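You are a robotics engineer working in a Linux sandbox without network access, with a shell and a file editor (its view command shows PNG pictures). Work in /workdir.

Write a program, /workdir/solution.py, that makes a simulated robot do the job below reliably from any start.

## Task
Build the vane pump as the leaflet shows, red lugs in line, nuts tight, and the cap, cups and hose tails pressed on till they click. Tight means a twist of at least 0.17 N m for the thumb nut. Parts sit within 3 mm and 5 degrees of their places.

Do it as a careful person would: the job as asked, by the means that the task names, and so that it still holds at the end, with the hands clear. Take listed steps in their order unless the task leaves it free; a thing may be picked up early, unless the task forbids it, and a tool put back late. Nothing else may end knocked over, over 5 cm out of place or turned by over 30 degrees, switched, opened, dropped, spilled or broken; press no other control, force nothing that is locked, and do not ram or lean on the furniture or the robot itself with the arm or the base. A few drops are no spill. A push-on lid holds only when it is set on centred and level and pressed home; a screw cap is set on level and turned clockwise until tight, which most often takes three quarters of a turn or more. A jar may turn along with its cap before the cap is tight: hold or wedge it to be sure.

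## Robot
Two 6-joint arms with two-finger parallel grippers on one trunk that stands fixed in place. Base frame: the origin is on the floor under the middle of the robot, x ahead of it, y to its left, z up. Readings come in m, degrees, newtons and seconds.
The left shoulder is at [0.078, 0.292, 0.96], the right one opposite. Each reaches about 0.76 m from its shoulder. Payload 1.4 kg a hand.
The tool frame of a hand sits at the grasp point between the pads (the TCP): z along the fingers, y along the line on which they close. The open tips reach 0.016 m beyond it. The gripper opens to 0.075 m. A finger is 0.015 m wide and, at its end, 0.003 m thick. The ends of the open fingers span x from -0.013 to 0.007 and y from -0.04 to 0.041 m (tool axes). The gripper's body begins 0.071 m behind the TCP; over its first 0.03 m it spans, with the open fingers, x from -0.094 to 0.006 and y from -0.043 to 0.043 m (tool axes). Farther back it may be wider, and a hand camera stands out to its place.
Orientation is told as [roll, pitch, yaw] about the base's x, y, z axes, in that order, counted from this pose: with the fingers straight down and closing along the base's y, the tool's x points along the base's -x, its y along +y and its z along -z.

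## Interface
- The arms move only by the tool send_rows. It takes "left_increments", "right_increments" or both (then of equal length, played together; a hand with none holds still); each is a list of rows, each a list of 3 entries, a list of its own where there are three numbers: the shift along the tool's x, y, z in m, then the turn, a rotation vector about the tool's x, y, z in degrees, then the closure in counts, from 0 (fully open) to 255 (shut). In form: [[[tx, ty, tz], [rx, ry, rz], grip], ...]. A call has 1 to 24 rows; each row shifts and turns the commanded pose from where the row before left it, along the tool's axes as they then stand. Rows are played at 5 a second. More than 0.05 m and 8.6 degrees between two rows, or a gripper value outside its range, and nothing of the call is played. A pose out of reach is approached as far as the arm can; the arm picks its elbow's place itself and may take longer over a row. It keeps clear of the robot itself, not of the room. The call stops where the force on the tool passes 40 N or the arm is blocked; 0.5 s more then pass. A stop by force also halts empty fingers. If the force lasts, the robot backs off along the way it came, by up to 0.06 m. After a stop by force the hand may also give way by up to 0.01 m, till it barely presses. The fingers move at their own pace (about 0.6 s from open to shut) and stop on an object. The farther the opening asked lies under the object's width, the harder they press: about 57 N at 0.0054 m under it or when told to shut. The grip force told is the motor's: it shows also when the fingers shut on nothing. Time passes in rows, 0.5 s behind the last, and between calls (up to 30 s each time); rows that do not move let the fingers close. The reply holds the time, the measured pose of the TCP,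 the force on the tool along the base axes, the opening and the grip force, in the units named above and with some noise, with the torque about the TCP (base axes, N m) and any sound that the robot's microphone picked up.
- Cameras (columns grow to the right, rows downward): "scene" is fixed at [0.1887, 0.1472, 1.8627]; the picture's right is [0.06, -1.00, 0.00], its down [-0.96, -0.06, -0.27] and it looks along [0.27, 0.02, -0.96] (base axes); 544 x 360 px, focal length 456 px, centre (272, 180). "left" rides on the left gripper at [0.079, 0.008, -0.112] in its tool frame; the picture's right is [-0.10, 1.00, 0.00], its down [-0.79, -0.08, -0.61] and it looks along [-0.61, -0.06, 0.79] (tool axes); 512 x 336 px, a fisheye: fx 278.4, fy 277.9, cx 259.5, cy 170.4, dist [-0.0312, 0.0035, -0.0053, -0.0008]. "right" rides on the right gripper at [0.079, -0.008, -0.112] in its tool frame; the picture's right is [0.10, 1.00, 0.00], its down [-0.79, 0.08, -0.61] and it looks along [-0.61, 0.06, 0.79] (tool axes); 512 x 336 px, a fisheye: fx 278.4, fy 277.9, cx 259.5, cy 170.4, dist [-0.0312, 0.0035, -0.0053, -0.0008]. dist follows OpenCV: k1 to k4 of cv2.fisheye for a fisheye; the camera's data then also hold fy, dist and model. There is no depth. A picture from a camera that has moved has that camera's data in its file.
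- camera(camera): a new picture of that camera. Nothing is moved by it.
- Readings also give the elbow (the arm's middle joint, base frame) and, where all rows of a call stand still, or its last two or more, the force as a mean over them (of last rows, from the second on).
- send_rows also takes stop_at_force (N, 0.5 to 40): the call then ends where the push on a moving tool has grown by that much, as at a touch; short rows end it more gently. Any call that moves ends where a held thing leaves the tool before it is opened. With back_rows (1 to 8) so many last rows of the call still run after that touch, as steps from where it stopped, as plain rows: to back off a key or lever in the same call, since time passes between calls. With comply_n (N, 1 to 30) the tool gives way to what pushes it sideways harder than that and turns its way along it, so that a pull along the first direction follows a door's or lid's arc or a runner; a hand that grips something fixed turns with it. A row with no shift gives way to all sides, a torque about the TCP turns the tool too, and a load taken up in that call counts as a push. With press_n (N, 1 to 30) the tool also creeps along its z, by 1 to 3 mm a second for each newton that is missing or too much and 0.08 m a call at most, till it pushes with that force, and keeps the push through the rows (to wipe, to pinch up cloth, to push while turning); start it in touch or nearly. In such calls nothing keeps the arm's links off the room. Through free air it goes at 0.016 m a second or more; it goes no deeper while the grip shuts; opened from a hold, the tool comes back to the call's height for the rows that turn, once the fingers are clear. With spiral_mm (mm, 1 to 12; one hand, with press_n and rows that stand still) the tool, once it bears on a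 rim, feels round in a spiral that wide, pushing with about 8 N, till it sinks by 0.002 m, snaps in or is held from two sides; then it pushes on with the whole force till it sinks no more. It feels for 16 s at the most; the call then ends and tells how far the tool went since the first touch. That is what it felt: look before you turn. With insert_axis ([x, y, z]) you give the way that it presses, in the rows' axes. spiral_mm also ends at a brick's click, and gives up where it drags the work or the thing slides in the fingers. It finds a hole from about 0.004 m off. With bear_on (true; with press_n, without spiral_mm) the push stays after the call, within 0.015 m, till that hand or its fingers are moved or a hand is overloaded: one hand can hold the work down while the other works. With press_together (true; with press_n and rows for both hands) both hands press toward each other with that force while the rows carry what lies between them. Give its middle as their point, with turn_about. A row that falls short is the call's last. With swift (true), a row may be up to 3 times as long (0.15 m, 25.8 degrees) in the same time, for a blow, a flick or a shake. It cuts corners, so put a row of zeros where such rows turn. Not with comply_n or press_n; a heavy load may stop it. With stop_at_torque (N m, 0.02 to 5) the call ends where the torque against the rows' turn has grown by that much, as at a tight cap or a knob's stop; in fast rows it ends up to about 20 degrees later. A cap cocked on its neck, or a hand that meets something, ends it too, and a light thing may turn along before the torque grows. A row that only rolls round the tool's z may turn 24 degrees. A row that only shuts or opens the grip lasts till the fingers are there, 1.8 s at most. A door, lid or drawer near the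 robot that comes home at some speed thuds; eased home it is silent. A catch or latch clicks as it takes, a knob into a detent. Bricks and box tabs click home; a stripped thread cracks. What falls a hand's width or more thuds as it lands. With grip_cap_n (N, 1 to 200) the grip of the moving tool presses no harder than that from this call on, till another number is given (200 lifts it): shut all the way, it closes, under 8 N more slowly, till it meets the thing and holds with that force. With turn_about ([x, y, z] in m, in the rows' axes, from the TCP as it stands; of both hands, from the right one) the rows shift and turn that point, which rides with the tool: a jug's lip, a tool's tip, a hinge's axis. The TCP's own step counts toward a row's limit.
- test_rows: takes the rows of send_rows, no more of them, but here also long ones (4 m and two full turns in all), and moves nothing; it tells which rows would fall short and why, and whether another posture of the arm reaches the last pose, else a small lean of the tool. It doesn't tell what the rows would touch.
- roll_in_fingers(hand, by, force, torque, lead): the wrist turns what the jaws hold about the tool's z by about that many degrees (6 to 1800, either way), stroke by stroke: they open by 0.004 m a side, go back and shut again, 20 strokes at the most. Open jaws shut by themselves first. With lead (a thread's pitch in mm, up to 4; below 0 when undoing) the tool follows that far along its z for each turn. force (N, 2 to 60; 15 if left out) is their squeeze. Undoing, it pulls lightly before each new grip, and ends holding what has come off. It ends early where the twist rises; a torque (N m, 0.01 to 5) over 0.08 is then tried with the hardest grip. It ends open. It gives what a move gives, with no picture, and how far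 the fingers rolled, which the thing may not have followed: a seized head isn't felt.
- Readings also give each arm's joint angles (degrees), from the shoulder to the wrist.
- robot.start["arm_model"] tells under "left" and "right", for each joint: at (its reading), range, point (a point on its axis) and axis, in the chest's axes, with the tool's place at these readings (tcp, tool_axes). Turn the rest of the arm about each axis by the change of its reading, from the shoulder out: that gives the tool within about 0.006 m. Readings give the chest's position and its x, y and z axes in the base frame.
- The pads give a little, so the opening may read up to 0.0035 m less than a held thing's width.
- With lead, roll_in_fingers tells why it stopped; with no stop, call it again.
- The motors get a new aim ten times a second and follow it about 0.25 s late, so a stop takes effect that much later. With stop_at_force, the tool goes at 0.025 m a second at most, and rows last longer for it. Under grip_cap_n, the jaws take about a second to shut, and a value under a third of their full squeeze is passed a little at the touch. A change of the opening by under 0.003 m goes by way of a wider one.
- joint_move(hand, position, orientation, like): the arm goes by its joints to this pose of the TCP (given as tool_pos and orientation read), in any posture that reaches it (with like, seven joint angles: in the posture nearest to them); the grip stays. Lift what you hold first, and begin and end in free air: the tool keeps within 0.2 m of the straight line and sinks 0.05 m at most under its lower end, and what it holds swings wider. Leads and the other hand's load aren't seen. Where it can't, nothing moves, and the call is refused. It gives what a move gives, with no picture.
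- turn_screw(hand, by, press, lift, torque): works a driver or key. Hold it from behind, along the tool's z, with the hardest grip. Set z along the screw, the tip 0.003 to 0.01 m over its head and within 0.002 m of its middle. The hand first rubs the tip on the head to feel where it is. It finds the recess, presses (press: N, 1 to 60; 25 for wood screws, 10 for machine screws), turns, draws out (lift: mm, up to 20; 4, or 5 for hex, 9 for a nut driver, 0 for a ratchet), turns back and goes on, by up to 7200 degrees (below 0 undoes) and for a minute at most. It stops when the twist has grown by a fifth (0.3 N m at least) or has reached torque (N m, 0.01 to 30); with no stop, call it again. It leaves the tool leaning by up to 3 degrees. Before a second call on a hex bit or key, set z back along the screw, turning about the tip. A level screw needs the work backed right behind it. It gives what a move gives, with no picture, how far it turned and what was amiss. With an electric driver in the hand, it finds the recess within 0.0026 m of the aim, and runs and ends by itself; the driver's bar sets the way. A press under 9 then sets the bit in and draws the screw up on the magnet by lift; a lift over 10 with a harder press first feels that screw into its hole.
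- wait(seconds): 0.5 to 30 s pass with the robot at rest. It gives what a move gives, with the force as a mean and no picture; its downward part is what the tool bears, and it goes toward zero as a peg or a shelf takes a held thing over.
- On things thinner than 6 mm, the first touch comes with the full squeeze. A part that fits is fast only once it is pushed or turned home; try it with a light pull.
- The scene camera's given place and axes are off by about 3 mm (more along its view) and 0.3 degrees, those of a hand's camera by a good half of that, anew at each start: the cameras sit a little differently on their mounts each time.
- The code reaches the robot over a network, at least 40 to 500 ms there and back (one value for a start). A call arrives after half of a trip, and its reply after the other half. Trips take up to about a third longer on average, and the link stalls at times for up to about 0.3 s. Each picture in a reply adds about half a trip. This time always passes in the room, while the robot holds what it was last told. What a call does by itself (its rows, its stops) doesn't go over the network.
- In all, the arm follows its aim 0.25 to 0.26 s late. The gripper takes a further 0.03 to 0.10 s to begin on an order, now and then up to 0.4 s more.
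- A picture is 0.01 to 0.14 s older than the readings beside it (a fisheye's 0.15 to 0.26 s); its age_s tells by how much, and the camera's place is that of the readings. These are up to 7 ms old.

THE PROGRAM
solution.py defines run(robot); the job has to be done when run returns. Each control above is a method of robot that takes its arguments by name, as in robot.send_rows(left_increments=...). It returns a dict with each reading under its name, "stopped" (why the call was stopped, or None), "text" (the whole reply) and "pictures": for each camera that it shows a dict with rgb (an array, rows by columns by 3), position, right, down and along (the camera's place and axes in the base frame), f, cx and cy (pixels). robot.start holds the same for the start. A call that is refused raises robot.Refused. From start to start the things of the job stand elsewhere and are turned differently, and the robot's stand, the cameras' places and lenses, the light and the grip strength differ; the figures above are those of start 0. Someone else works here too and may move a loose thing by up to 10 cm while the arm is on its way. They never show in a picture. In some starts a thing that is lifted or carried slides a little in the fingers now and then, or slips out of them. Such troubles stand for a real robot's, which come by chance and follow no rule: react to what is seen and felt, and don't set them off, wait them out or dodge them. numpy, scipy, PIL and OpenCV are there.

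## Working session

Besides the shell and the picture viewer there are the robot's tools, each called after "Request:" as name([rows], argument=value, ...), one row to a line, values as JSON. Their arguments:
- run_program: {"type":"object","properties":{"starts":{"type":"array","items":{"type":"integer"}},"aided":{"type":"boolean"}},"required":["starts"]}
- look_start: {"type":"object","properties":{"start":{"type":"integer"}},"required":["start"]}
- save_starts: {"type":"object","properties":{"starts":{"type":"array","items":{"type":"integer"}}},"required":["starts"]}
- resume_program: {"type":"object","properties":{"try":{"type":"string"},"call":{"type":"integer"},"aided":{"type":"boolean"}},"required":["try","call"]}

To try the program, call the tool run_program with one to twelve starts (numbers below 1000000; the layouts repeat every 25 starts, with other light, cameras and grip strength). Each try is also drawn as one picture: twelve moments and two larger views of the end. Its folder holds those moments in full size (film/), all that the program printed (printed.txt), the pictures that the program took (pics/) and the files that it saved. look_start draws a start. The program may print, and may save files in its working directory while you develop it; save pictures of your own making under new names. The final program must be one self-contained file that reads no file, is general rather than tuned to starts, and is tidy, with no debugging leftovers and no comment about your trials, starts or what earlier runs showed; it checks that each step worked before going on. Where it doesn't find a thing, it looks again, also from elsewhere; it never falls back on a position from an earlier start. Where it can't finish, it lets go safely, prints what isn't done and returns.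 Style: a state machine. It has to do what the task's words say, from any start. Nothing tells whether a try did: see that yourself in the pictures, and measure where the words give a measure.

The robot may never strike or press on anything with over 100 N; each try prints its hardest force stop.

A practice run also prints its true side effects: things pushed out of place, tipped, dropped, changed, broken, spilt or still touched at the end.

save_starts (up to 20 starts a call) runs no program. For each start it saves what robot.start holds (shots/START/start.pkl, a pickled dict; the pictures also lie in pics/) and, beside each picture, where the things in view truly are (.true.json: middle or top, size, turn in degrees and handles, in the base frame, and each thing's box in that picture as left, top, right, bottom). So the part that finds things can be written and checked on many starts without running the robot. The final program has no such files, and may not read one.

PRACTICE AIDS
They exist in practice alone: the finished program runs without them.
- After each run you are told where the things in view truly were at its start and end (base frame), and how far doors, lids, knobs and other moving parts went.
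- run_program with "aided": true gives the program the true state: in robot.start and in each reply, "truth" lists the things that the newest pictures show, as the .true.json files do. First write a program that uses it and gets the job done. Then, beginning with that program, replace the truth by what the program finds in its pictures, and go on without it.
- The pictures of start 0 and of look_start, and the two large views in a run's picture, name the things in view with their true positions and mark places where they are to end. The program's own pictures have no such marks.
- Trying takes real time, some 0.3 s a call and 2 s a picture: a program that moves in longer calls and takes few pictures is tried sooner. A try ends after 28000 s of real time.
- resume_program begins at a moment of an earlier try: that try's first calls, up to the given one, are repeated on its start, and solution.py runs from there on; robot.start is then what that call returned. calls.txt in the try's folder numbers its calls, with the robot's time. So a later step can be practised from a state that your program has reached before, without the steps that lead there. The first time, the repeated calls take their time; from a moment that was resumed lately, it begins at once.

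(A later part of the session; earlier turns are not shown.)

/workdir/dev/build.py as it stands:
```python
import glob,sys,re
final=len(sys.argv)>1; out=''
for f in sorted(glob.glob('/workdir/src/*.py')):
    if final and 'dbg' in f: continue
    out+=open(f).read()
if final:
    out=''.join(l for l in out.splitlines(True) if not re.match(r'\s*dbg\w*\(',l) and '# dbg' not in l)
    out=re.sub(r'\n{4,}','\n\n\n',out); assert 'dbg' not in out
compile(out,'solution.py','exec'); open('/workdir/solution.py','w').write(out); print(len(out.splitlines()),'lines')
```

```bash
cd /workdir; cat src/70_job.py
```

```text
# ---------------------------------------------------------------- the job

SURVEY = {"left": [(0.27, 0.12, 0, -6), (0.40, 0.12, -10, 0), (0.51, 0.16, -15, 14), (0.515, 0.40, 5, 13),
                   (0.40, 0.42, 0, 0), (0.27, 0.40, 0, -6)],
          "right": [(0.27, -0.10, 0, -6), (0.40, -0.10, 0, 0), (0.50, -0.13, 15, 14), (0.52, -0.33, 0, 12),
                    (0.40, -0.33, 0, 0), (0.27, -0.33, 0, -6)]}


def viewpoint(arm, point, aside, lean):
    """A pose from which the arm's camera shows a point, about so many degrees aside and leaning; or None."""
    facing, options = heading(point - arm_axis(arm.side)), []
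    for share, slant, distance in itertools.product((1, 0.75, 0.5), (0, 10, 20, 30), (0.24, 0.27, 0.3, 0.34)):
        R = hand_axes(facing + aside * share, slant)
        T = pose(point - R @ carry(arm.mount, unit(np.array([0, -0.22, 1])) * distance), R)
        q = arm.joints_for(T)
        if joint_room(q) > 2 and q[2] > STRETCHED - 4 and T[2, 3] > TABLE + 0.145 and T[0, 3] > 0.24 and (T @ arm.mount)[0, 3] > 0.2:
            options.append((abs(aside) * (1 - share) / 30 + abs(slant - lean) / 10 + distance * 20, T))
    return min(options, key=lambda option: option[0], default=(0, None))[1]


State = enum.Enum("State", "SURVEY SEARCH SEARCH_PUMP CHOOSE DRAW_NEAR APPROACH GRASP CARRY SET_DOWN INSERT PRESS RELEASE "
                           "SCREW INSPECT CHECK PUSH RECOVER FINISH")


class Job:
    """The state machine: each state is a method that does its step, checks it and names the next state."""

    def __init__(self, robot):
        self.robot, self.arms = robot, [Arm(robot, side) for side in SIGN]
        self.arm, self.bench, self.load, self.given_up, self.unsure = self.arms[0], None, None, False, []
        self.begin_step()

    def begin_step(self):
        self.tries, self.failed, self.missed, self.stray, self.felt = collections.Counter(), [], [], None, None
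        self.entered = self.tight = self.pump_lost = False
        for arm in self.arms:
            arm.clicked = False

    def run(self):
        state = State.SURVEY
        while state:
            dbg("#", state.name, "t", max(arm.reply["time"] for arm in self.arms), "call", self.robot.n, dbg_cpu())
            try:
                state = getattr(self, state.name.lower())()
            except Exception as trouble:
                dbg(traceback.format_exc() * (not isinstance(trouble, Interrupted)), end="")
                print(f"{state.name} was interrupted: {trouble}")
                state = State.RECOVER if self.may("recover", 6) else State.FINISH if self.may("finish", 2) else None
        left = SEATS[len(self.bench.fitted) if self.bench else 0:]
        for label, seats in (("Not done: ", left), ("Not seen in its place: ", self.unsure)):
            if seats:
                print(label + ", ".join(seat.kind.name for seat in seats))

    @property
    def seat(self):
        return SEATS[len(self.bench.fitted)]

    def may(self, what, times):
        """Counts another try at something for the present part; whether that many are allowed."""
        self.tries[what] += 1
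        return self.tries[what] <= times

    def use(self, arm):
        if arm is not self.arm:
            self.arm.park(self.bench and self.bench.relief())
            self.arm = arm
        return arm

    def sweep(self, count):
        """Pictures of the whole bench, from other angles at each count."""
        pictures, aside = [], (0, 20, -20)[(count - 1) % 3]
        for arm in sorted(self.arms, key=lambda arm: arm is not self.arm):
            for x, y, yaw, lean in SURVEY[arm.side]:
                self.use(arm).travel(arm.true_pose(pose([x, y, 0.93], hand_axes(yaw + aside, lean))), rest=2, opening=0)
                pictures.append(arm.picture())
        return pictures

    def views_around(self, pump):
        """Near pictures of the pump from all sides that the arms can reach."""
        for arm, (aside, lean) in itertools.product(self.arms[::-1], ((-65, 0), (0, 25), (65, 0))):
            if (view := viewpoint(arm, pump[:3, 3] + UP * 0.03, aside, lean)) is not None:
                self.use(arm).travel(view, self.bench and self.bench.relief(), rest=2)
                yield arm.picture()

    def sight_seat(self):
        """The pump's pose, and how many mm over its seat the present part shows, or None where it is not clear."""
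        seat, bench, picture = self.seat, self.bench, self.arm.picture()
        pump = bench.sight_pump([picture], [(seat.kind.shape, bench.pump @ seat.place)])
        pump = bench.pump if pump is None else pump
        height, score = height_seen(picture, seat, pump, [(bench.pump_shape, shifted(pump, -3 * MM * UP))])
        dbg_shot(picture, [(seat.kind.shape, shifted(pump @ seat.place, UP * height * MM))], "check")
        dbg("   seen h %.1f score %.2f" % (height, score), dbg_truth(self))
        return pump, height if score > {VANE: 0.55, DOWEL: 0.33}.get(seat.kind, 0.4) else None

    def go_over_seat(self):
        """Brings the fingertips of the better arm over the seat; tells the pose, on the pump, in which they bear on its part."""
        seat, relief = self.seat, self.bench.relief()
        arm, tool = fingertip_hold(self.arms, relief, seat.kind, self.bench.pump @ seat.place)
        self.use(arm).travel(shifted(tool, UP * (seat.hover + 2) * MM), relief, opening=seat.kind.spread_to_push)
        return inverse(self.bench.pump) @ tool

    # ------------------------------------------------------------ finding

    def survey(self):
        if not self.may("survey", 3):
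            return State.FINISH
        for arm in self.arms if self.tries["survey"] == 1 else ():
            arm.find_mount(self.robot.start["pictures"][arm.side])
            arm.park()
        pictures = self.sweep(self.tries["survey"])
        for arm in self.arms:
            learn_wood(arm, pictures)
        calibration = find_pump(self.arms, pictures)
        if calibration is None:
            return State.SURVEY
        for picture in self.views_around(calibration.pump):
            pictures.append(picture)
            calibration.learn(picture)
        for picture in pictures:
            picture.arm.place(picture)
        self.bench = Bench(calibration, pictures)
        dbg("pump", calibration.values[-3:], len(self.bench.things), "things")
        return State.CHOOSE

    def search(self):
        """Finds the loose parts anew."""
        if not self.may("search", 7):
            return State.FINISH
        bench, kind, self.pump_lost = self.bench, self.seat.kind, False
        before = list(bench.things)  # dbg
        bench.renew(self.sweep(self.tries["search"]))
        dbg_search(self, before)
        missing = sum(seat.kind is kind for seat in SEATS[len(bench.fitted):]) > len(bench.things_of(kind))
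        return State.SEARCH_PUMP if missing else State.CHOOSE

    def search_pump(self):
        """A missing part may have fallen onto the pump, or have stayed in its seat when it was tried there."""
        pictures = list(self.views_around(self.bench.pump))
        self.stray = self.bench.find_fallen(pictures, self.seat)
        dbg_shots(pictures, self.stray)
        if self.stray:
            self.bench.things.append(self.stray)
            return State.CHOOSE
        return State.INSPECT if self.tries["insert"] and self.may("inspect", 1) else State.CHOOSE

    def choose(self):
        if len(self.bench.fitted) == len(SEATS) or not self.may("fetch", 16):
            return State.FINISH
        self.route = Route(self.arms, self.bench, self.seat, self.failed, self.missed)
        wanted = [self.stray] if self.stray in self.bench.things else self.bench.things_of(self.seat.kind)
        self.pick = pick = self.route.start(wanted) or self.clearing_pick(wanted)
        if pick is None or pick.arm.joints_for(pick.tool)[2] < STRETCHED - (6 if self.missed else 12):
            self.tow = Tow.easiest(self.arms, self.bench, [pick.thing] if pick else wanted, pick is None or len(self.missed) > 2)
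            if self.tow and self.may("draw", 3):
                return State.DRAW_NEAR
        if pick is None:
            return State.SEARCH
        dbg("##", len(self.bench.fitted), self.pick.thing.kind.name, self.pick.arm.side, np.array(self.route.note), self.pick.arm.joints_for(self.pick.tool).round(), "at", self.pick.thing.middle * 1e3, "rest", self.pick.thing.rest, "makeshift" * int(self.pick.makeshift))
        return State.APPROACH

    def clearing_pick(self, wanted):
        """A pick that takes another part out of the hand's way to one of these, or None."""
        for other in self.bench.things:
            blocked = [thing for thing in wanted if thing is not other and math.dist(thing.middle, other.middle) < 0.25]
            if self.route.start(blocked, other):
                route = Route(self.arms, self.bench, next(seat for seat in SEATS if seat.kind is other.kind))
                if pick := route.start([other]):
                    self.route, pick.makeshift = route, True
                    return pick
        return None

    # ------------------------------------------------------------ fetching

    def draw_near(self):
        tow, thing, arm = self.tow, self.tow.thing, self.use(self.tow.arm)
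        arm.travel(tow.tool(0, 0, 30), self.bench.relief(), opening=0)
        picture = arm.picture()
        seen, _ = glimpse(picture, thing, 4, 5, near(self.bench.solids(thing), thing.middle))
        dbg("   tow %.2f" % seen.score, (seen.middle - thing.middle) / MM, thing.middle / MM, arm.joints.round())
        dbg_shot(picture, [seen.solid], "tow")
        if seen.score > 0.25 or self.tries["draw"] > 1:
            tow.pull((seen if seen.score > 0.25 else thing).middle)
            arm.rise(40)
        return State.SEARCH

    def approach(self):
        """Looks at the part from over it, or from beside where something hides it from there."""
        pick, thing, arm = self.pick, self.pick.thing, self.use(self.pick.arm)
        relief, blockers = self.bench.relief(), near(self.bench.solids(thing), thing.middle)
        views = [shifted(pick.tool, UP * 0.04)] + [viewpoint(arm, thing.middle, aside, 10) for aside in (50, -50)]
        for view in (view for view in views if view is not None):
            arm.travel(view, relief, opening=pick.opening)
            picture = arm.picture()
            seen, fit = glimpse(picture, thing, 4, 5, blockers)
            dbg("   hover %.2f %.2f/%d" % (seen.score, fit.support, fit.seen), twist_between(thing.pose, seen.pose, thing.middle)[2:], "miss", arm.miss(view))
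            dbg_shot(picture, [seen.solid], "hover")
            if seen.score > 0.25 or paint_match(picture, thing, blockers) is not None:
                break
        if seen.score > 0.25 and thing.kind in (RING, PLATE):
            seen, fit = find_lug(picture, seen, blockers)
        elif seen.score < 0.42 and thing.kind.tumbles:
            other = find_tumbled(picture, thing, blockers)[0]
            dbg("   tumbled? %.2f rest %d" % (other.score, other.rest))
            if other.score > max(seen.score + 0.15, 0.42):
                thing.pose = other.pose
                return State.CHOOSE
        if seen.score <= 0.25:
            return State.SEARCH
        change = twist_between(thing.pose, seen.pose, thing.middle)
        pick.follow(seen.pose)
        self.doubt = fit.doubt
        if np.linalg.norm(change[3:]) > 7 or abs(change[2]) > 8:
            return State.CHOOSE
        if view is not views[0]:
            arm.travel(shifted(pick.tool, UP * 0.04), relief)
        return State.GRASP

    def grasp(self):
        pick, thing, arm = self.pick, self.pick.thing, self.arm
        self.missed.append(pick.tool)
        arm.settle(shifted(pick.tool, UP * 0.03), 3.0)
        arm.settle(pick.tool, 2.2, 2)
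        picture = arm.picture()
        fit = Fit(picture, thing.kind.shape, thing.pose, self.doubt + spread([0.1] * 3, [0.5] * 3), thing.middle,
                  blockers=near(self.bench.solids(thing), thing.middle))
        dbg("   at %.2f/%d" % (fit.support, fit.seen), twist_between(thing.pose, fit.pose, thing.middle)[2:])
        dbg_shot(picture, [(thing.kind.shape, fit.pose)], "at")
        if fit.support > 0.25:
            pick.follow(thing.settled(fit.pose).pose)
        if fit.support > 0.25 or self.tries["miss"]:
            if np.linalg.norm(arm.miss(pick.tool)) > 2.8:
                arm.settle(pick.tool, 2.2, 2)
            arm.ease()
            arm.open_to(0, grip_cap_n=thing.kind.squeeze)
        load = Load(pick)
        dbg("   closed %.1f %.1f" % (arm.width, arm.squeeze), arm.miss(pick.tool))
        if not load.firm:
            arm.open_to(pick.opening)
            arm.rise(40)
            return State.CHOOSE if self.may("miss", 1) else State.SEARCH
        self.load, self.felt, self.entered, self.missed = load, None, False, []
        self.bench.things.remove(thing)
        self.route.relief = self.bench.relief()
        load.bear()
        arm.rise(35)
        picture = arm.picture()
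        load.measure(picture)
        dbg_shot(picture, [(load.kind.shape, load.pose)], "held")
        return State.CARRY if load.firm else State.RECOVER

    def carry(self):
        """Takes the part over its seat, or to a free place if it had better be gripped anew."""
        load, arm = self.load, self.arm
        doubtful = (load.slide > 4.5 or self.tries["insert"] == 3) and self.tries["set down"] < 2
        reluctance = np.inf if load.makeshift or self.given_up or self.pump_lost else 99 * doubtful
        self.goal = self.route.destination(load, reluctance) or Goal(self.pick.thing.pose, 0, False)
        dbg("   goal lift %.1f" % self.goal.lift, self.goal.is_seat, np.array(self.route.note), "slide %.1f" % load.slide)
        height = self.seat.hover if self.goal.is_seat else 25
        arm.travel(load.tool_for(shifted(self.goal.pose, UP * height * MM)), self.route.relief, carry(load.place, load.kind.points))
        if not load.firm:
            return State.RECOVER
        return State.INSERT if self.goal.is_seat else State.SET_DOWN

    def has_slid(self, picture, *behind):
        """Measures the held part; whether its way has to be planned anew."""
        before = self.load.place
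        self.load.measure(picture, *behind)
        return math.dist(before[:3, 3], self.load.place[:3, 3]) > 3 * MM and self.may("replan", 4)

    def set_down(self):
        load, arm, picture = self.load, self.arm, self.arm.picture()
        if self.has_slid(picture):
            return State.CARRY
        dbg_shot(picture, [(load.kind.shape, load.pose)], "down")
        tool = load.tool_for(shifted(self.goal.pose, UP * max(self.goal.lift - 2, 0) * MM))
        arm.settle(shifted(tool, UP * 6 * MM), 2.0, 2)
        arm.reach([arm.joints_for(shifted(tool, UP * z * MM)) for z in (4, 2, 0, -1.5, -1)], 1, pushes=downward([0, 0, 0, 0, 1.5]))
        if not load.firm:
            return State.RECOVER
        thing = Thing(load.kind, self.goal.pose).settled(shifted(load.pose, UP * (self.goal.pose - load.pose)[2, 3]))
        dbg("   down", arm.miss(tool))
        load.let_go(self.route.relief)
        self.load = None
        self.bench.things.append(Thing(load.kind, load.kind.like_rest(thing.pose)))
        self.tries.update(["set down"] + ["insert"] * (self.tries["insert"] == 3))
        arm.rise(40, rest=0)
        return State.FINISH if self.given_up else State.SEARCH if self.pump_lost else State.CHOOSE

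    # ------------------------------------------------------------ fitting

    def insert(self):
        load, seat, bench, picture = self.load, self.seat, self.bench, self.arm.picture()
        known, pump = bench.pump, bench.sight_pump([picture], [(load.kind.shape, load.pose)])
        self.pump_lost = pump is None and self.may("lose pump", 1)
        pump = known if pump is None else pump
        slid = self.has_slid(picture, bench.pump_shape, pump)
        dbg_shot(picture, [(load.kind.shape, load.pose), (self.bench.pump_shape, pump)], "over")
        if slid or self.pump_lost or bench.pump is not known and self.may("replan", 4):
            self.route.relief = bench.relief()
            return State.CARRY
        if not self.may("insert", 8):
            return State.FINISH
        goal = pump @ inverse(known) @ self.goal.pose
        way = self.way = Insertion.easiest(load, seat, pump, goal, self.route.relief, self.tries["insert"] - 1)
        self.nut_foot, self.nut_height, self.arm.clicked = goal[:3, 3], 6.0, False
        self.entered = way.work_in(self.goal.lift)
        if not self.entered:
            self.failed.append(way.seated)
            way.withdraw()
            if way.height > seat.mouths[0] + 3:
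                return State.CARRY
        return State.PRESS if seat.hold == "click" else State.RELEASE

    def press(self):
        self.way.press((8, 12, 16), 2)
        return State.RELEASE

    def release(self):
        """A vane could lie anywhere along its slot, and a part that has just clicked comes loose at a light pull."""
        dbg("   release", self.way.now, "h %.1f" % self.way.height)
        if self.seat.kind is VANE:
            self.way.slide(-(self.bench.pump @ self.seat.place)[:3, 0])
        self.load.let_go(self.route.relief, 2 * (self.seat.hold == "click"))
        self.load = None
        if self.seat.hold == "thread":
            return State.SCREW
        self.arm.rise(45)
        return State.CHECK

    def screw(self):
        relief = self.bench.relief()
        spanner = min((Spanner(arm, relief, self.nut_foot, self.nut_height) for arm in self.arms),
                      key=lambda each: each.cost + 0.2 * (each.arm is not self.arm))
        dbg("   spanner %.1f lean %d %d..%d" % (spanner.cost, spanner.lean, spanner.first, spanner.last), spanner.arm.side)
        if spanner.arm is not self.arm:
            self.arm.rise(45)
            self.use(spanner.arm).travel(spanner.tool(spanner.middle, 45), relief, opening=30)
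            spanner.foot = carry(self.sight_seat()[0], self.seat.place[:3, 3])
        self.tight = spanner.tighten()
        self.arm.rise(45)
        return State.CHECK

    def push(self):
        """Bears down on the part with the fingertips, which also tells how high it sits."""
        seat, tool = self.seat, self.go_over_seat()
        pump, height = self.sight_seat()
        touch = Touch(self.arm, pump @ tool, carry(pump @ seat.place, UP * seat.kind.shoulder * MM), flat(0))
        if touch.feel_from(seat.mouths[0] + 6 if height is None else height + 7):
            touch.press((6, 12, 18, 24) if seat.hold else (4, 8, 12), 0.5, seat.twist, 0 if seat.hold else 0.3)
        self.felt = touch.now[2]
        dbg("   felt", touch.now)
        self.arm.rise(50)
        return State.CHECK

    def inspect(self):
        self.go_over_seat()
        return State.CHECK

    def is_in_place(self, seen):
        """Judges the present part by the height at which it was seen and felt, and by what else was felt and heard."""
        seat, looks_right = self.seat, seen is not None and seen < 2
        feels_right = self.felt is not None and -4 < self.felt < 2.6
        if seat.hold:
            return (self.tight or self.arm.clicked) and (seen is None or seen < 3 or feels_right)
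        if seat.kind is BEARING:
            return feels_right and (seen is None or seen < 3)
        if seat.kind is VANE and seen is None:
            return self.entered or feels_right and self.tries["inspect"] > 0
        return looks_right or feels_right

    def check(self):
        """Goes on only if the present part is in its place."""
        seat, (pump, seen) = self.seat, self.sight_seat()
        height = seen if self.felt is None else self.felt
        dbg("   check", seen, self.felt, self.entered, self.tight, self.arm.clicked, "OK" if self.is_in_place(seen) else "BAD")
        if self.is_in_place(seen):
            self.unsure += [seat] * (seat.kind is VANE and seen is None and not self.entered)
            self.bench.fit(seat)
            self.begin_step()
            return State.CHOOSE
        if seat.kind is VANE and seen is None and not self.tries["inspect"]:
            return State.SEARCH
        if seat.hold == "thread" and seen is not None and self.may("screw", 2):
            self.nut_foot, self.nut_height = carry(pump, seat.place[:3, 3]), seen
            return State.SCREW
        if seat.hold != "thread" and (self.felt is None or height > -4) and self.may("push", 3 + 2 * self.tries["take back"]):
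            return State.PUSH
        if height is None or height < -4:
            self.felt = None
            return State.SEARCH
        if seat.hold == "thread" or not self.may("take back", 2):
            return State.FINISH
        self.stray = Thing(seat.kind, shifted(pump @ seat.place, UP * max(height, 0) * MM))
        self.bench.things.append(self.stray)
        return State.CHOOSE

    # ------------------------------------------------------------ troubles and the end

    def recover(self):
        """Gets the hand clear, keeping hold of a part that is still between the fingers and comes along."""
        arm, load = self.arm, self.load
        if load and arm.width > 2 and arm.squeeze > 5:
            if not load.firm:
                load.width, load.makeshift = arm.width, True
            start = arm.reading[2, 3]
            arm.rise(25)
            if arm.reading[2, 3] > start + 12 * MM:
                return State.CARRY
        self.load, arm.weight = None, 0.0
        if arm.width > 2 and arm.squeeze > 5:
            arm.ease()
            arm.open_to(opening_for(arm.width, 4))
        arm.rise(50)
        return State.SEARCH if self.bench else State.SURVEY

    def finish(self):
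        if self.load and not self.given_up:
            self.given_up = True
            return State.CARRY
        if self.load:
            self.load.let_go(self.route.relief)
        for arm in self.arms:
            arm.park(self.bench and self.bench.relief())
        return None


def run(robot):
    Job(robot).run()
```

```bash
cd /workdir; cat src/60_hand.py; cat src/35_seats.py; cat src/90_dbg.py
```

```text
# ---------------------------------------------------------------- a part in the fingers

class Load:
    """A part between an arm's fingers; place is its pose in the tool's frame."""

    def __init__(self, pick):
        """The pads have just closed, and have corrected all of the hand's miss that they can."""
        self.arm, self.kind, self.width, self.makeshift = pick.arm, pick.thing.kind, pick.width, pick.makeshift
        miss = inverse(self.arm.pose) @ pick.tool
        left = pose(miss[:3, 3] * [1, 0, 1], from_rotvec(to_rotvec(miss[:3, :3]) * [0, 1, 0]))
        self.place = self.first_place = left @ inverse(pick.tool) @ pick.thing.pose

    @property
    def pose(self):
        return self.arm.pose @ self.place

    @property
    def firm(self):
        return -3.5 < self.arm.width - self.width < 2.8 and self.arm.squeeze > 5

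    @property
    def slide(self):
        """How many mm it has moved between the pads."""
        return math.dist(carry(self.place @ inverse(self.first_place), PAD), PAD) / MM

    def tool_for(self, T):
        return T @ inverse(self.place)

    def bear(self):
        self.arm.weight, self.arm.load_point = self.kind.weight, carry(self.place, self.kind.middle)

    def let_go(self, relief, newtons=0):
        """Opens the fingers as wide as is useful and as there is room for, bearing down so hard to the last."""
        arm, arm.weight = self.arm, 0.0
        arm.ease(newtons)
        openings = opening_for(self.width, np.array([2.5, 4, 5.5, 7]))
        depths = [relief.depths(arm.pose[None], hand_points(arm.side, opening))[1, 0] for opening in openings]
        arm.open_to(max(opening for opening, depth in zip(openings, depths) if depth <= max(depths[0] + 0.5, 0)))

    def measure(self, picture, *behind):
        """Sees how the part lies in the fingers, also if it has slid or swung there; behind is a known shape and its pose."""
        picture = picture.without_edges(*behind) if behind else picture
        expected, pivot, axes = picture.tool @ self.place, carry(picture.tool, PAD), picture.tool[:3, :3]
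        yaw, shape = 2 if self.kind.period else 0.5, self.kind.shape
        fit = Fit(picture, shape, expected, spread([0.5, 0.8, yaw], [1, 0.4, 1], axes), pivot)
        guesses = [shifted(picture.tool @ self.first_place, -UP * slide * MM) for slide in range(0, 16, 3)]
        guesses += [turned_about(expected, from_rotvec(axes[:, 1] * math.radians(angle)), pivot)
                    for angle in (-45, -30, -15, 15, 30, 45) if fit.support < 0.55 and fit.seen > 45]
        slid = max((Fit(picture, shape, guess, spread([0.7, 4, yaw], [1.5, 0.4, 1.5], axes), pivot, reach=6) for guess in guesses),
                   key=lambda each: each.support * min(each.seen, 12))
        dbg("   held", *(f"{f.support:.2f}/{f.seen:.0f} {np.kron(np.eye(2), axes.T) @ twist_between(expected, f.pose, pivot)}" for f in (fit, slid)))
        if slid.support > max(fit.support + 0.12, 0.45):
            fit = slid
        self.place = inverse(picture.tool) @ fit.pose


# ---------------------------------------------------------------- working a part into its seat

class Touch:
    """Moves the hand in touch with a part on the pump.

    Its poses are told from the one that it has with the part seated: mm along three axes of which the last points up,
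    then degrees of tilt, yaw and roll about the pivot."""

    def __init__(self, arm, seated, pivot, ahead):
        self.arm, self.seated, self.pivot = arm, seated, pivot
        self.axes = np.stack([ahead, np.cross(UP, ahead), UP], 1)

    def tool(self, x, y, z, tilt=0.0, yaw=0.0, roll=0.0):
        R = from_rotvec(self.axes @ np.radians([roll, tilt, 0])) @ turn("z", yaw)
        return shifted(turned_about(self.seated, R, self.pivot), self.axes @ [x, y, z] * MM)

    @property
    def now(self):
        twist = twist_between(self.seated, self.arm.pose, self.pivot)
        return np.r_[twist[3:] @ self.axes, (twist[:3] @ self.axes)[[1, 2, 0]]]

    def check(self):
        if self.arm.stopped:
            raise Interrupted(self.arm.stopped)

    def follow(self, poses, down=0.0, ahead=0.0, across=0.0, point=None):
        """Goes through these poses, pushing the part with so many newtons in all of them or in each."""
        forces = np.stack(np.broadcast_arrays(ahead, across, np.negative(down), np.zeros(len(poses)))[:3], 1) @ self.axes.T
        lever = (self.pivot if point is None else point) - self.seated[:3, 3]
        self.arm.reach([self.arm.joints_for(self.tool(*each)) for each in poses], 0, pushes=np.c_[np.cross(lever, forces), forces])
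        self.check()

    def feel_from(self, height, lowest=-4):
        """Comes down from this height till the hand bears on something; whether that was over the lowest height."""
        self.arm.settle(self.tool(0, 0, height), 1.8)
        while (z := self.now[2]) > lowest:
            self.follow([(0, 0, z - step) for step in (2, 4, 6, 7.5, 9, 7)], [0] * 5 + [2])
            if self.now[2] > z - 7:
                break
        return self.now[2] > lowest

    def press(self, forces, rock, twist=0, stir=0.0):
        """Presses ever harder till the part clicks, rocking and twisting by so many degrees; stir is the sideways share."""
        round_about = np.array([(0, 0), (1, 0), (0, 1), (-1, 0), (0, -1), (0, 0)])
        newtons = 4
        for newtons in itertools.takewhile(lambda _: not self.arm.clicked, forces):
            x, y, z = self.now[:3]
            self.follow([(x, y, z, rock * tilt, twist * roll, rock * roll) for tilt, roll in round_about],
                        newtons, *(stir * newtons * round_about.T))
            dbg("   press", newtons, self.now, self.arm.force, self.arm.clicked)
        x, y, z = self.now[:3]
        easing = np.arange(newtons - 2, 1, -2)
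        self.follow([(x, y, z + 0.5)] * len(easing), easing)


class Insertion(Touch):
    """Guides a held part into its seat by feel; the first of its axes points to the part's low side."""

    TOUCH = 3.0

    def __init__(self, load, seat, goal, pivot, low):
        super().__init__(load.arm, load.tool_for(goal), pivot, low)
        self.load, self.seat, self.goal = load, seat, goal
        self.sense, self.early = 1 if seat.peg else -1, 0.0

    @classmethod
    def easiest(cls, load, seat, pump, goal, relief, rank=0):
        """The way in that leaves the hand most room; the low side had best face the arm."""
        arm, ways = load.arm, []
        facing = 180 - SIGN[arm.side] * arm.joints_for(load.tool_for(goal))[0]
        lows = [heading(pump[:, 0]) + low for low in seat.lows] if seat.lows else facing + np.arange(0, 360, 45)
        for low, pivot in zip(lows, itertools.cycle(seat.pivots)):
            way = cls(load, seat, goal, carry(pump, [*np.multiply(pivot, MM), seat.place[2, 3]]), flat(low))
            tools = np.array([way.tool(x, 0, seat.mouths[0], seat.tilt) for x in (-4, 4)])
            cost = tool_costs(arm, relief, tools, round(arm.width), rise=12)[0].max()
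            ways.append((min(cost, 99) + abs(wrap(low - facing)) / 120, way))
        ways.sort(key=lambda entry: entry[0])
        dbg("   way", [f"{c:.1f}@{wrap(heading(w.axes[:, 0]) - facing):.0f}" for c, w in ways[:3]], arm.joints.round())
        return ways[rank % 2 * (ways[1][0] < ways[0][0] + 4)][1]

    @property
    def height(self):
        """Of the part over its seat, in mm, going by where it was felt to meet the mouth."""
        return self.now[2] - self.early

    def check(self):
        super().check()
        if not self.load.firm:
            raise Interrupted("the part has left the fingers")

    def land(self, x, y, z, free):
        """Sets the tilted part down at this place; in free air, the hand first corrects its miss."""
        tilt, start = self.seat.tilt, self.now
        if free and start[2] > z + 14 and math.hypot(*start[:2]) > 4:
            self.arm.settle(self.tool(0, 0, start[2]), 3.5, 2)
        rows = [(*start[:2], height) for height in np.arange(start[2] + 7, z + 11, 7)]
        rows += [(x, y, height) for height in np.arange(z + 20, start[2] - 2, 8)[::-1]]
        rows += [(x, y, z + 12, tilt / 2), (x, y, z + 10, tilt), (x, y, z + 7, tilt), (x, y, z + 5, tilt)]
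        if free:
            self.arm.reach([self.arm.joints_for(self.tool(*row)) for row in rows], 2)
            dbg("     hover", self.now[:3] - rows[-1][:3])
            if np.linalg.norm((self.now[:3] - rows[-1][:3]) * [1, 1, 0.6]) > 1.6:
                self.arm.settle(self.tool(*rows[-1]), 1.8, 2)
            rows = []
        rows += [(x, y, z + height, tilt) for height in (3, 1.5, 0, -1.2, -2.2, -1)]
        self.follow(rows, [0] * (len(rows) - 1) + [0.8 * self.TOUCH])

    def enter(self, mouth, aside):
        """Lands the tilted part short of the mouth, drags it till its low edge catches, and stands it up."""
        tilt, (dx, y), drag = self.seat.tilt, aside, self.sense * self.seat.drag * self.TOUCH
        near, far = self.sense * (dx - self.seat.short), self.sense * (dx + min(self.seat.short, 3))
        dip = 4 * math.sin(math.radians(tilt))
        self.land(near, y, mouth + self.early + dip, mouth == self.seat.mouths[0])
        landed = self.now
        self.early = max(landed[2] - dip - mouth, -2.0)
        level = mouth + self.early + dip
        self.follow([(x, y, level, tilt) for x in np.linspace(near, far, 6)[1:]], self.TOUCH, drag * np.array([0.5, 0.8, 1, 1, 1]))
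        if self.now[2] > level - 1.5 and self.sense * self.now[0] < dx + 1:
            dbg("     lags", self.now[:3] - [0, 0, mouth])
            self.follow([(far, y, level, tilt)] * 4, self.TOUCH, drag * np.array([1.2, 1.4, 1.6, 1.6]))
        caught = self.now
        if math.hypot(caught[0] - far, caught[1] - y) < 8:
            x, y, z = (far + caught[0]) / 2, (y + caught[1]) / 2, min(level - dip, caught[2])
            self.follow([(x * share, y, z, tilt * share) for share in (0.66, 0.33, 0)] + [(0, y, z - 1), (0, y, z - 2)],
                        self.TOUCH, drag * np.array([0.8, 0.6, 0.4, 0, 0]))
        dbg("   try", aside, landed[:3] - [0, 0, mouth], caught[:3] - [0, 0, mouth], self.now - [0, 0, mouth, 0, 0, 0])
        return math.hypot(*self.now[:2]) < 7 and self.height < mouth - 2.5

    def sink(self, height, slack, tries=4):
        """Lowers the part to this height, rocking and turning it ever more where it sticks."""
        stuck, yaw, phases = 0, 0.0, np.arange(1, 9) * math.pi / 4
        while self.height > height + (slack if stuck else 1.5) and not self.arm.clicked:
            if stuck == tries:
                return False
            x, y, z = self.now[:3]
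            rock, twist = 1 + 0.7 * stuck, self.seat.twist * (min(1 + 0.5 * stuck, 2) if stuck else 0.3)
            depths = np.maximum(z - np.arange(1, 9) * (0.5 if stuck else 1.5), height + self.early - 1)
            rows = [(x, y, depth, rock * math.cos(a) * (a < 6), yaw + twist * math.sin(a), rock * math.sin(a))
                    for depth, a in zip(depths, phases)]
            side = 1.5 * max(stuck - 1, 0) * (phases < 6)
            self.follow(rows, np.minimum(np.arange(1, 9), 4) + 1.5 * stuck, side * np.cos(2 * phases), side * np.sin(2 * phases), self.goal[:3, 3])
            dbg("   sink", self.now, "h %.1f" % self.height, self.arm.force)
            stuck, yaw = (stuck + 1, yaw) if self.now[2] > z - 1.5 else (0, self.now[4])
        return True

    def start_thread(self):
        """Turns a nut that sits on the tip of its stud; whether it then stays there under a light pull."""
        x, y, z = self.now[:3]
        if math.hypot(x, y) > 7 or self.height < self.seat.mouths[0] - 7:
            return False
        self.follow([(x, y, z, 0, -yaw) for yaw in range(6, 61, 6)], 3)
        x, y, z, _, yaw, _ = self.now
        self.follow([(x, y, z + 2, 0, yaw)] * 3, [-2, -5, -5])
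        dbg("   started", np.array([x, y, z - self.seat.mouths[0]]), "pull", self.now[:3] - [x, y, z], self.arm.force)
        return self.seat.mouths[0] - 7.5 < z - self.early and self.now[2] < z + 5.5

    def work_in(self, lift):
        """Whether the part could be brought as far down as the fingers can follow, which is lift mm over its seat."""
        seat = self.seat
        lift += 4 * (seat.peg and lift > 10)
        for mouth, below in zip(seat.mouths, [mouth + 6 for mouth in seat.mouths[1:]] + [lift]):
            for aside in ((0, 0), (-2, 0), (0, 2.5), (0, -2.5)):
                inside = self.arm.clicked or self.enter(mouth, aside)
                if seat.hold == "thread":
                    inside = self.start_thread()
                elif not inside and len(seat.pivots) > 1:
                    inside = self.sink(mouth - 8, 0, 2)
                if inside or math.hypot(*self.now[:2]) > 8:
                    break
            if not inside:
                return False
            if seat.hold != "thread" and not self.sink(below, min(6.0 if lift > 5 or seat.hold else 3.0, (mouth - below) / 2)):
                return False
        return True

    def slide(self, way):
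        """Slides the part this level way as far as its seat allows, and then down till the fingers are in the way."""
        start, along = self.now, way @ self.axes
        steps = [(1.5, 0), (3, 0), (4.5, 0), (6, 0), (7, 0), (7, 0), (7, 1.5), (7, 3), (6, 4.5), (5, 5), (4, 5)]
        self.follow([start + np.r_[along[:2] * far, -deep, 0, 0, 0] for far, deep in steps], [deep / 3 for _, deep in steps],
                    *(1.5 * along[:2]))
        dbg("   slid %.1f" % ((self.now - start)[:3] @ along), self.now, self.arm.force)

    def withdraw(self):
        x, y, z, _, yaw, _ = self.now
        self.follow([(x, y, height, 0, yaw) for height in np.arange(z, self.seat.hover + self.early, 4)] or [self.now])


def fingertip_hold(arms, relief, kind, T):
    """The arm and the tool's pose that best bear with the fingertips on a part at pose T."""
    top = carry(T, UP * kind.shoulder * MM)
    slants = list(itertools.product(range(-180, 180, 15), (12, 20, 30, 40)))
    tools = np.array([pose(top, hand_axes(yaw, lean)) @ at(-PAD_SIDE, 0, -PAD_END) for yaw, lean in slants])
    costs = np.array([tool_costs(arm, relief, shifted(tools, 3 * MM * UP), kind.spread_to_push)[0] for arm in arms])
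    k, best = np.unravel_index(costs.argmin(), costs.shape)
    dbg("   fingertips", arms[k].side, slants[best], "%.1f" % costs.min())
    if np.isinf(costs.min()):
        raise Interrupted("there is no room for the hand over the seat")
    return arms[k], tools[best]


class Tow(Touch):
    """Draws a part that no hand can grip toward an arm, with the closed fingertips hooked over an upper edge."""

    LENGTH = 60

    def __init__(self, thing, *touch):
        super().__init__(*touch)
        self.thing = thing

    @classmethod
    def easiest(cls, arms, bench, things, narrow):
        """The best tow of one of these parts, or None; narrow allows a way that leads close by something.

        Rolled on its side, the hand can lean more and reach farther."""
        relief, options = bench.relief(), []
        slants = np.array(list(itertools.product((0, -15, 15), range(20, 76, 5), (0, -90, 90))))
        for thing, arm in itertools.product(things, arms):
            others, points = bench.relief(thing), carry(thing.pose, thing.kind.points)
            crest, facing = points[points[:, 2] > points[:, 2].max() - 0.5 * MM], heading(thing.middle - arm_axis(arm.side))
            for rank, beyond in enumerate({RING: [-76], PLATE: [-25]}.get(thing.kind, [5, -5])):
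                top = crest.mean(0) + flat(facing) * (((crest - crest.mean(0)) @ flat(facing)).max() + beyond * MM)
                tools = np.array([pose(top, hand_axes(facing + aside, lean) @ turn("z", roll))
                                  @ at(*flat(-roll)[:2] * [-PAD_SIDE, -3], -PAD_END) for aside, lean, roll in slants])
                costs = tool_costs(arm, relief, shifted(tools, 3 * MM * UP), 0, rise=20, roll=90)[0] + slants[:, 1] / 15
                for aside in (0, -20, 20, -40, 40):
                    way = np.outer(np.linspace(0, cls.LENGTH, 7), -flat(facing + aside) * MM)
                    totals = costs + np.max([tool_costs(arm, others, shifted(tools, step - 4 * MM * UP), 0, rise=20, roll=90)[0]
                                             for step in way[2::2]], 0)
                    crowded = others.depths(shifted([thing.pose] * len(way), way + 3 * MM * UP), thing.kind.points).max(1) > 0
                    if not crowded[0 if narrow else -1] and np.isfinite(totals.min()):
                        tow = cls(thing, arm, tools[totals.argmin()], top, -flat(facing + aside))
                        options.append((totals.min() + crowded.sum() + abs(aside) / 30 + 3 * rank, tow))
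        dbg("   tows", *("%.1f" % each[0] for each in options))
        return min(options, key=lambda option: option[0], default=(0, None))[1]

    def pull(self, middle):
        """middle is where the part has been seen last."""
        step = (middle - self.thing.middle) * [1, 1, 0]
        self.seated, self.pivot = shifted(self.seated, step), self.pivot + step
        if self.feel_from(8, -10):
            (x, y, z), down = self.now[:3], 2.5 + self.thing.kind.weight
            dbg("   landed", self.now, self.arm.joints.round())
            self.follow([(x + way, y, z) for way in np.linspace(0, self.LENGTH, 22)], down, 0.7 * down)
            dbg("   pulled", self.now, self.arm.force)
            self.arm.ease()


class Spanner:
    """Runs a nut down its stud and tightens it, in strokes of the whole hand about the stud."""

    SEATED, TIGHT = 0.15, 0.3

    def __init__(self, arm, relief, foot, height):
        """foot is where the nut's foot will lie once it is tight, and height how many mm it has yet to go."""
        self.arm, self.foot, self.turned = arm, foot, (6 - height) * 360
        yaws, options = np.arange(-150, 151, 5), []
        for lean in range(0, 56, 5):
            self.lean = lean
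            costs = tool_costs(arm, relief, np.array([self.tool(yaw, 2) for yaw in yaws]), 30, rise=8)[0]
            options += [(costs[first:first + count].max() / 3.5 + 30 / count, lean, yaws[first], yaws[first + count - 1])
                        for count in range(7, 30, 2) for first in range(len(yaws) - count)]
        self.cost, self.lean, self.last, self.first = min(options)

    @property
    def height(self):
        return max(6.0 - self.turned / 360, 0.0)

    @property
    def middle(self):
        return (self.first + self.last) / 2

    @property
    def yaw(self):
        return heading(np.cross(self.arm.pose[:3, 1], UP))

    def tool(self, yaw, height):
        return pose(self.foot + UP * (19 + height) * MM, hand_axes(yaw, self.lean)) @ pose(-PAD)

    def arc(self, start, end, pace):
        """Joint angles for a swing from one yaw to another, by so many degrees a row."""
        yaws = np.linspace(start, end, math.ceil(abs(end - start) / pace) + 1)
        return [self.arm.joints_for(self.tool(yaw, self.height)) for yaw in yaws]

    def stroke(self, start, end, squeeze, pace, **options):
        """Grips the nut at one yaw and turns it toward another; tells the torque that it met."""
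        arm, tool = self.arm, self.tool(start, self.height)
        arm.reach(self.arc(self.yaw, start, 8), 2, grip_for(30), grip_first=True)
        opened = arm.miss(tool)  # dbg
        if np.linalg.norm(arm.miss(tool) * [1, 1, 0.6]) > 2.5:
            arm.anchor()
            arm.settle(tool, 3.0, 2)
        if math.hypot(*arm.miss(tool)[:2]) > 6 or abs(self.yaw - start) > 6:
            dbg("   caught", arm.miss(tool), self.yaw - start)
            self.first -= 20
            if self.first < self.last + 20:
                raise Interrupted("the open fingers catch on something beside the nut")
            return 0.0
        arm.reach(self.arc(start, end, pace)[1:], 1, 255, np.zeros(6), grip_first=True, grip_cap_n=squeeze, **options)
        torque = (arm.torque + np.cross(arm.pose[:3, 3] - self.foot, arm.force))[2]
        *drawn, risen = arm.miss(self.tool(self.yaw, self.height))
        dbg("   stroke %.0f..%.0f" % (start, end), opened, arm.miss(self.tool(self.yaw, self.height)), "lag %.1f tq %.2f" % (self.yaw - end, torque), arm.force, "w %.1f %.0f" % (arm.width, arm.squeeze), "turned %.0f" % self.turned)
        if abs(arm.width - 21.3) > 2.5 and not arm.stopped:
            raise Interrupted("the nut is not between the fingers")
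        if abs(risen) < 3:
            self.foot = self.foot + unit(np.r_[drawn, 0]) * np.clip(math.hypot(*drawn) - 3, 0, 4) / 2 * MM
        elif abs(risen) > 6 and self.first > self.last + 45:
            self.last += 15
        self.turned += start - self.yaw
        return self.SEATED if arm.stopped else torque

    def tighten(self):
        """Whether the nut ends tight; the fingers end open."""
        torques = []
        if abs(self.arm.width - 33) > 8:
            self.arm.open_to(30)
        yaw = np.clip(self.yaw, self.last, self.first)
        if self.arm.miss(self.tool(yaw, self.height))[2] > 20:
            self.arm.settle(self.tool(yaw, self.height + 20), 3.0)
        self.arm.move(self.tool(yaw, self.height), 15, rest=0)
        while self.turned < 3200 and len(torques) < 12 and not self.is_tight(torques):
            if torques and torques[-1] >= self.SEATED:
                torques.append(self.stroke(self.middle + 8, self.middle - 8, 48, 4))
            else:
                options = {"stop_at_torque": self.SEATED} if self.turned > 1500 else {}
                if self.stroke(self.first, self.last, 32, 8, **options) >= self.SEATED and self.turned > 1200:
                    torques.append(self.SEATED)
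        self.arm.ease()
        self.arm.open_to(32)
        return self.is_tight(torques)

    def is_tight(self, torques):
        return max(torques, default=0) > self.TIGHT or sum(torque > 0.8 * self.TIGHT for torque in torques) > 2


# ---------------------------------------------------------------- the steps of the leaflet

class Seat:
    """A part's place on the pump and the way into it.

    On its way down the part has to find an opening at each of the heights in mouths; a peg goes into a hole, any
    other part over a post. It lands short mm beside the opening, tilted about a pivot with one of the headings in lows
    as its lowest side, is drawn on with drag times its downward push, and may be wiggled about the upright by twist
    degrees. Where the fingers cannot follow, it glides the last drop mm. Then it lies loose, or a thread or a click
    holds it. Before all that it hovers so many mm over the first opening."""

    def __init__(self, kind, place, mouths, tilt, short, drop, peg=False, hold=None, twist=0, pivots=None, lows=None,
                 drag=0.7, hover=18):
        self.kind, self.place, self.tilt, self.short, self.drop, self.drag = kind, place, tilt, short, drop, drag
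        self.mouths = [mouth - place[2, 3] / MM for mouth in mouths]
        self.hover = self.mouths[0] + hover
        self.peg, self.hold, self.twist, self.pivots, self.lows = peg, hold, twist, pivots or [place[:2, 3] / MM], lows


LID = HOUSING + 30
ROTOR_SEAT = Seat(ROTOR, at(SHAFT_X, 0, HOUSING), [SHAFT_TOP], 6, 4, 12, twist=5)
SEATS = [
    *(Seat(DOWEL, at(*hole, 39.4), [HOUSING], 8, 4, 6, peg=True) for hole in DOWELS),
    ROTOR_SEAT,
    Seat(RING, at(0, 0, HOUSING), [STUD_TOP], 6, 3, 20, twist=3, pivots=STUDS, lows=[0, 120, 240]),
    *(Seat(VANE, at(SHAFT_X, 0, HOUSING, a) @ at(19.8, 0, 0), [LID], 8, 3, 20, peg=True, twist=2, lows=[a + 125, a - 125],
           hover=31) for a in (0, 90, 180, 270)),
    Seat(PLATE, at(0, 0, LID), [SHAFT_TOP], 5, 3, 5, twist=3, pivots=[(SHAFT_X, 0)]),
    *(Seat(NUT, at(*stud, LID + 8), [STUD_TOP], 8, 2.5, 5, hold="thread") for stud in STUDS),
    Seat(BEARING, at(SHAFT_X, 0, LID + 15), [SHAFT_TOP], 6, 4, 6),
    Seat(CAP, at(SHAFT_X, 0, LID + 8), [LID + 19.7], 6, 4, 0, hold="click"),
    *(Seat(FILTER, at(POST_X, y, POST_SEAT + 1.7), [POST_TOP], 8, 3.5, 8, drag=1.0) for y in (WING, -WING)),
    *(Seat(CUP, at(POST_X, y, 23.4), [POST_SEAT + 27.2, POST_SEAT], 4, 2, 0, hold="click") for y in (WING, -WING)),
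    Seat(BLUE_TAIL, at(PORT_X, WING, 5.4), [DECK], 8, 4.5, 2, peg=True, hold="click"),
    Seat(RED_TAIL, at(PORT_X, -WING, 5.4), [DECK], 8, 4.5, 2, peg=True, hold="click"),
]


import sys, time, pickle, traceback
np.set_printoptions(linewidth=250, suppress=True, precision=1)
cv2.setNumThreads(1)
SHOTS = []
import resource
def dbg_cpu(): return "cpu %.0f rss %d" % (time.process_time(), resource.getrusage(0).ru_maxrss >> 10)
def dbg_shot(p, items, tag):
    im = cv2.resize(p.rgb, None, fx=2, fy=2, interpolation=cv2.INTER_CUBIC)
    for sh, T in items:
        for u in p.project(carry(T, visible_edges(p, sh, T)[0])): cv2.circle(im, (int((u[0]+.5)*32), int((u[1]+.5)*32)), 9, (0, 255, 0), -1, cv2.LINE_AA, 4)
    cv2.putText(im, '%d %s' % (len(SHOTS), tag), (280, 30), 0, 0.8, (255, 255, 0), 2); cv2.imwrite('s%03d.jpg' % len(SHOTS), im[..., ::-1])
    d = {k: v for k, v in p.__dict__.items() if k not in ('arm', 'tones', 'rgb', 'free')}; d['free'] = np.packbits(p.free); d['png'] = cv2.imencode('.png', p.rgb)[1]
    pickle.dump(dict(pic=d, tag=tag, poses=[T for _, T in items], side=p.arm.side, width=p.arm.width, truth=JOB[0].robot.truth, fitted=len(JOB[0].bench.fitted) if JOB[0].bench else -1, pump=JOB[0].bench and JOB[0].bench.pump), open('s%03d.pkl' % len(SHOTS), 'wb'))
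    print('     shot', len(SHOTS), tag); SHOTS.append(tag)
def dbg_shots(pictures, thing):
    for p in pictures: dbg_shot(p, [thing.solid] if thing else [], 'fallen')
def dbg_truth(job):
    kind = job.seat.kind; P = job.bench.pump @ job.seat.place; c = carry(P, kind.middle); L = [t for t in job.robot.truth if t['name'] == kind.name]
    if not L: return ''
    t = min(L, key=lambda t: math.dist(t['centre'], c))
    return 'TRUTH %s foot %.0f tilt %s yaw %s' % ((np.array(t['centre']) - c) / MM, (t['foot_top_z'][0] - TABLE) / MM, t['tilt'], t['yaw'])
def dbg_search(job, before):
    now = job.bench.things; f = lambda t: '%s(%d,%d,%d)r%d/%.2f' % (t.kind.name, *((t.middle - [0, 0, TABLE]) * 1e3), t.rest, t.score)
    same = lambda a, b: a.kind is b.kind and math.dist(a.middle, b.middle) < .012 and a.rest == b.rest
    print('   SEARCH', len(now), 'of', 20 - len(job.bench.fitted), 'gone', [f(a) for a in before if not any(same(a, b) for b in now)], 'new', [f(a) for a in now if not any(same(a, b) for b in before)])
    print('   truth', [(t['name'], np.round(np.array(t['centre']) * 1e3).tolist(), t['tilt']) for t in job.robot.seen if t['name'] == job.seat.kind.name][-8:])
class Tap:
    def __init__(s, robot): s.r = robot; s.start = robot.start; s.Refused = robot.Refused; s.truth = []; s.seen = []; s.n = 0; s.f = open('trace.txt', 'w', buffering=1)
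    def __getattr__(s, n):
        def f(**k):
            x = getattr(s.r, n)(**k); s.n += 1
            s.f.write('%d %s %s\n%s\n' % (s.n, n, {a: (len(b) if 'incr' in a else b) for a, b in k.items()}, '' if n == 'camera' else x['text']))
            for l in x['text'].splitlines():
                if l.startswith('heard'): print('   >>', l)
            if x.get('truth'): s.truth = x['truth']; s.seen = [t for t in s.seen if not any(t['name'] == u['name'] and math.dist(t['centre'], u['centre']) < .002 for u in s.truth)][-60:] + s.truth
            return x
        return f
JOB = []
def run(robot):
    out = sys.stdout; sys.stdout = open('log.txt', 'w', buffering=1); t = time.time()
    try:
        JOB.append(Job(Tap(robot))); JOB[0].run()
    except Exception:
        traceback.print_exc(file=sys.stdout); print(traceback.format_exc().splitlines()[-1], file=out)
    print('real %.0f' % (time.time() - t)); sys.stdout = out; print('fitted', JOB[0].bench and len(JOB[0].bench.fitted), 'calls', JOB[0].robot.n, 'real %.0f' % (time.time() - t))
```

```bash
cd /workdir; python dev/build.py; tail -5 solution.py; rm -rf src_054; cp -r src src_054; df -h /workdir | tail -1; free -m
```

```text
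2696 lines
    try:
        JOB.append(Job(Tap(robot))); JOB[0].run()
    except Exception:
        traceback.print_exc(file=sys.stdout); print(traceback.format_exc().splitlines()[-1], file=out)
    print('real %.0f' % (time.time() - t)); sys.stdout = out; print('fitted', JOB[0].bench and len(JOB[0].bench.fitted), 'calls', JOB[0].robot.n, 'real %.0f' % (time.time() - t))
/dev/vda        252G  7.1G   75G   9% /
               total        used        free      shared  buff/cache   available
Mem:            3984         412        3166          13         664        3572
Swap:              0           0           0
```

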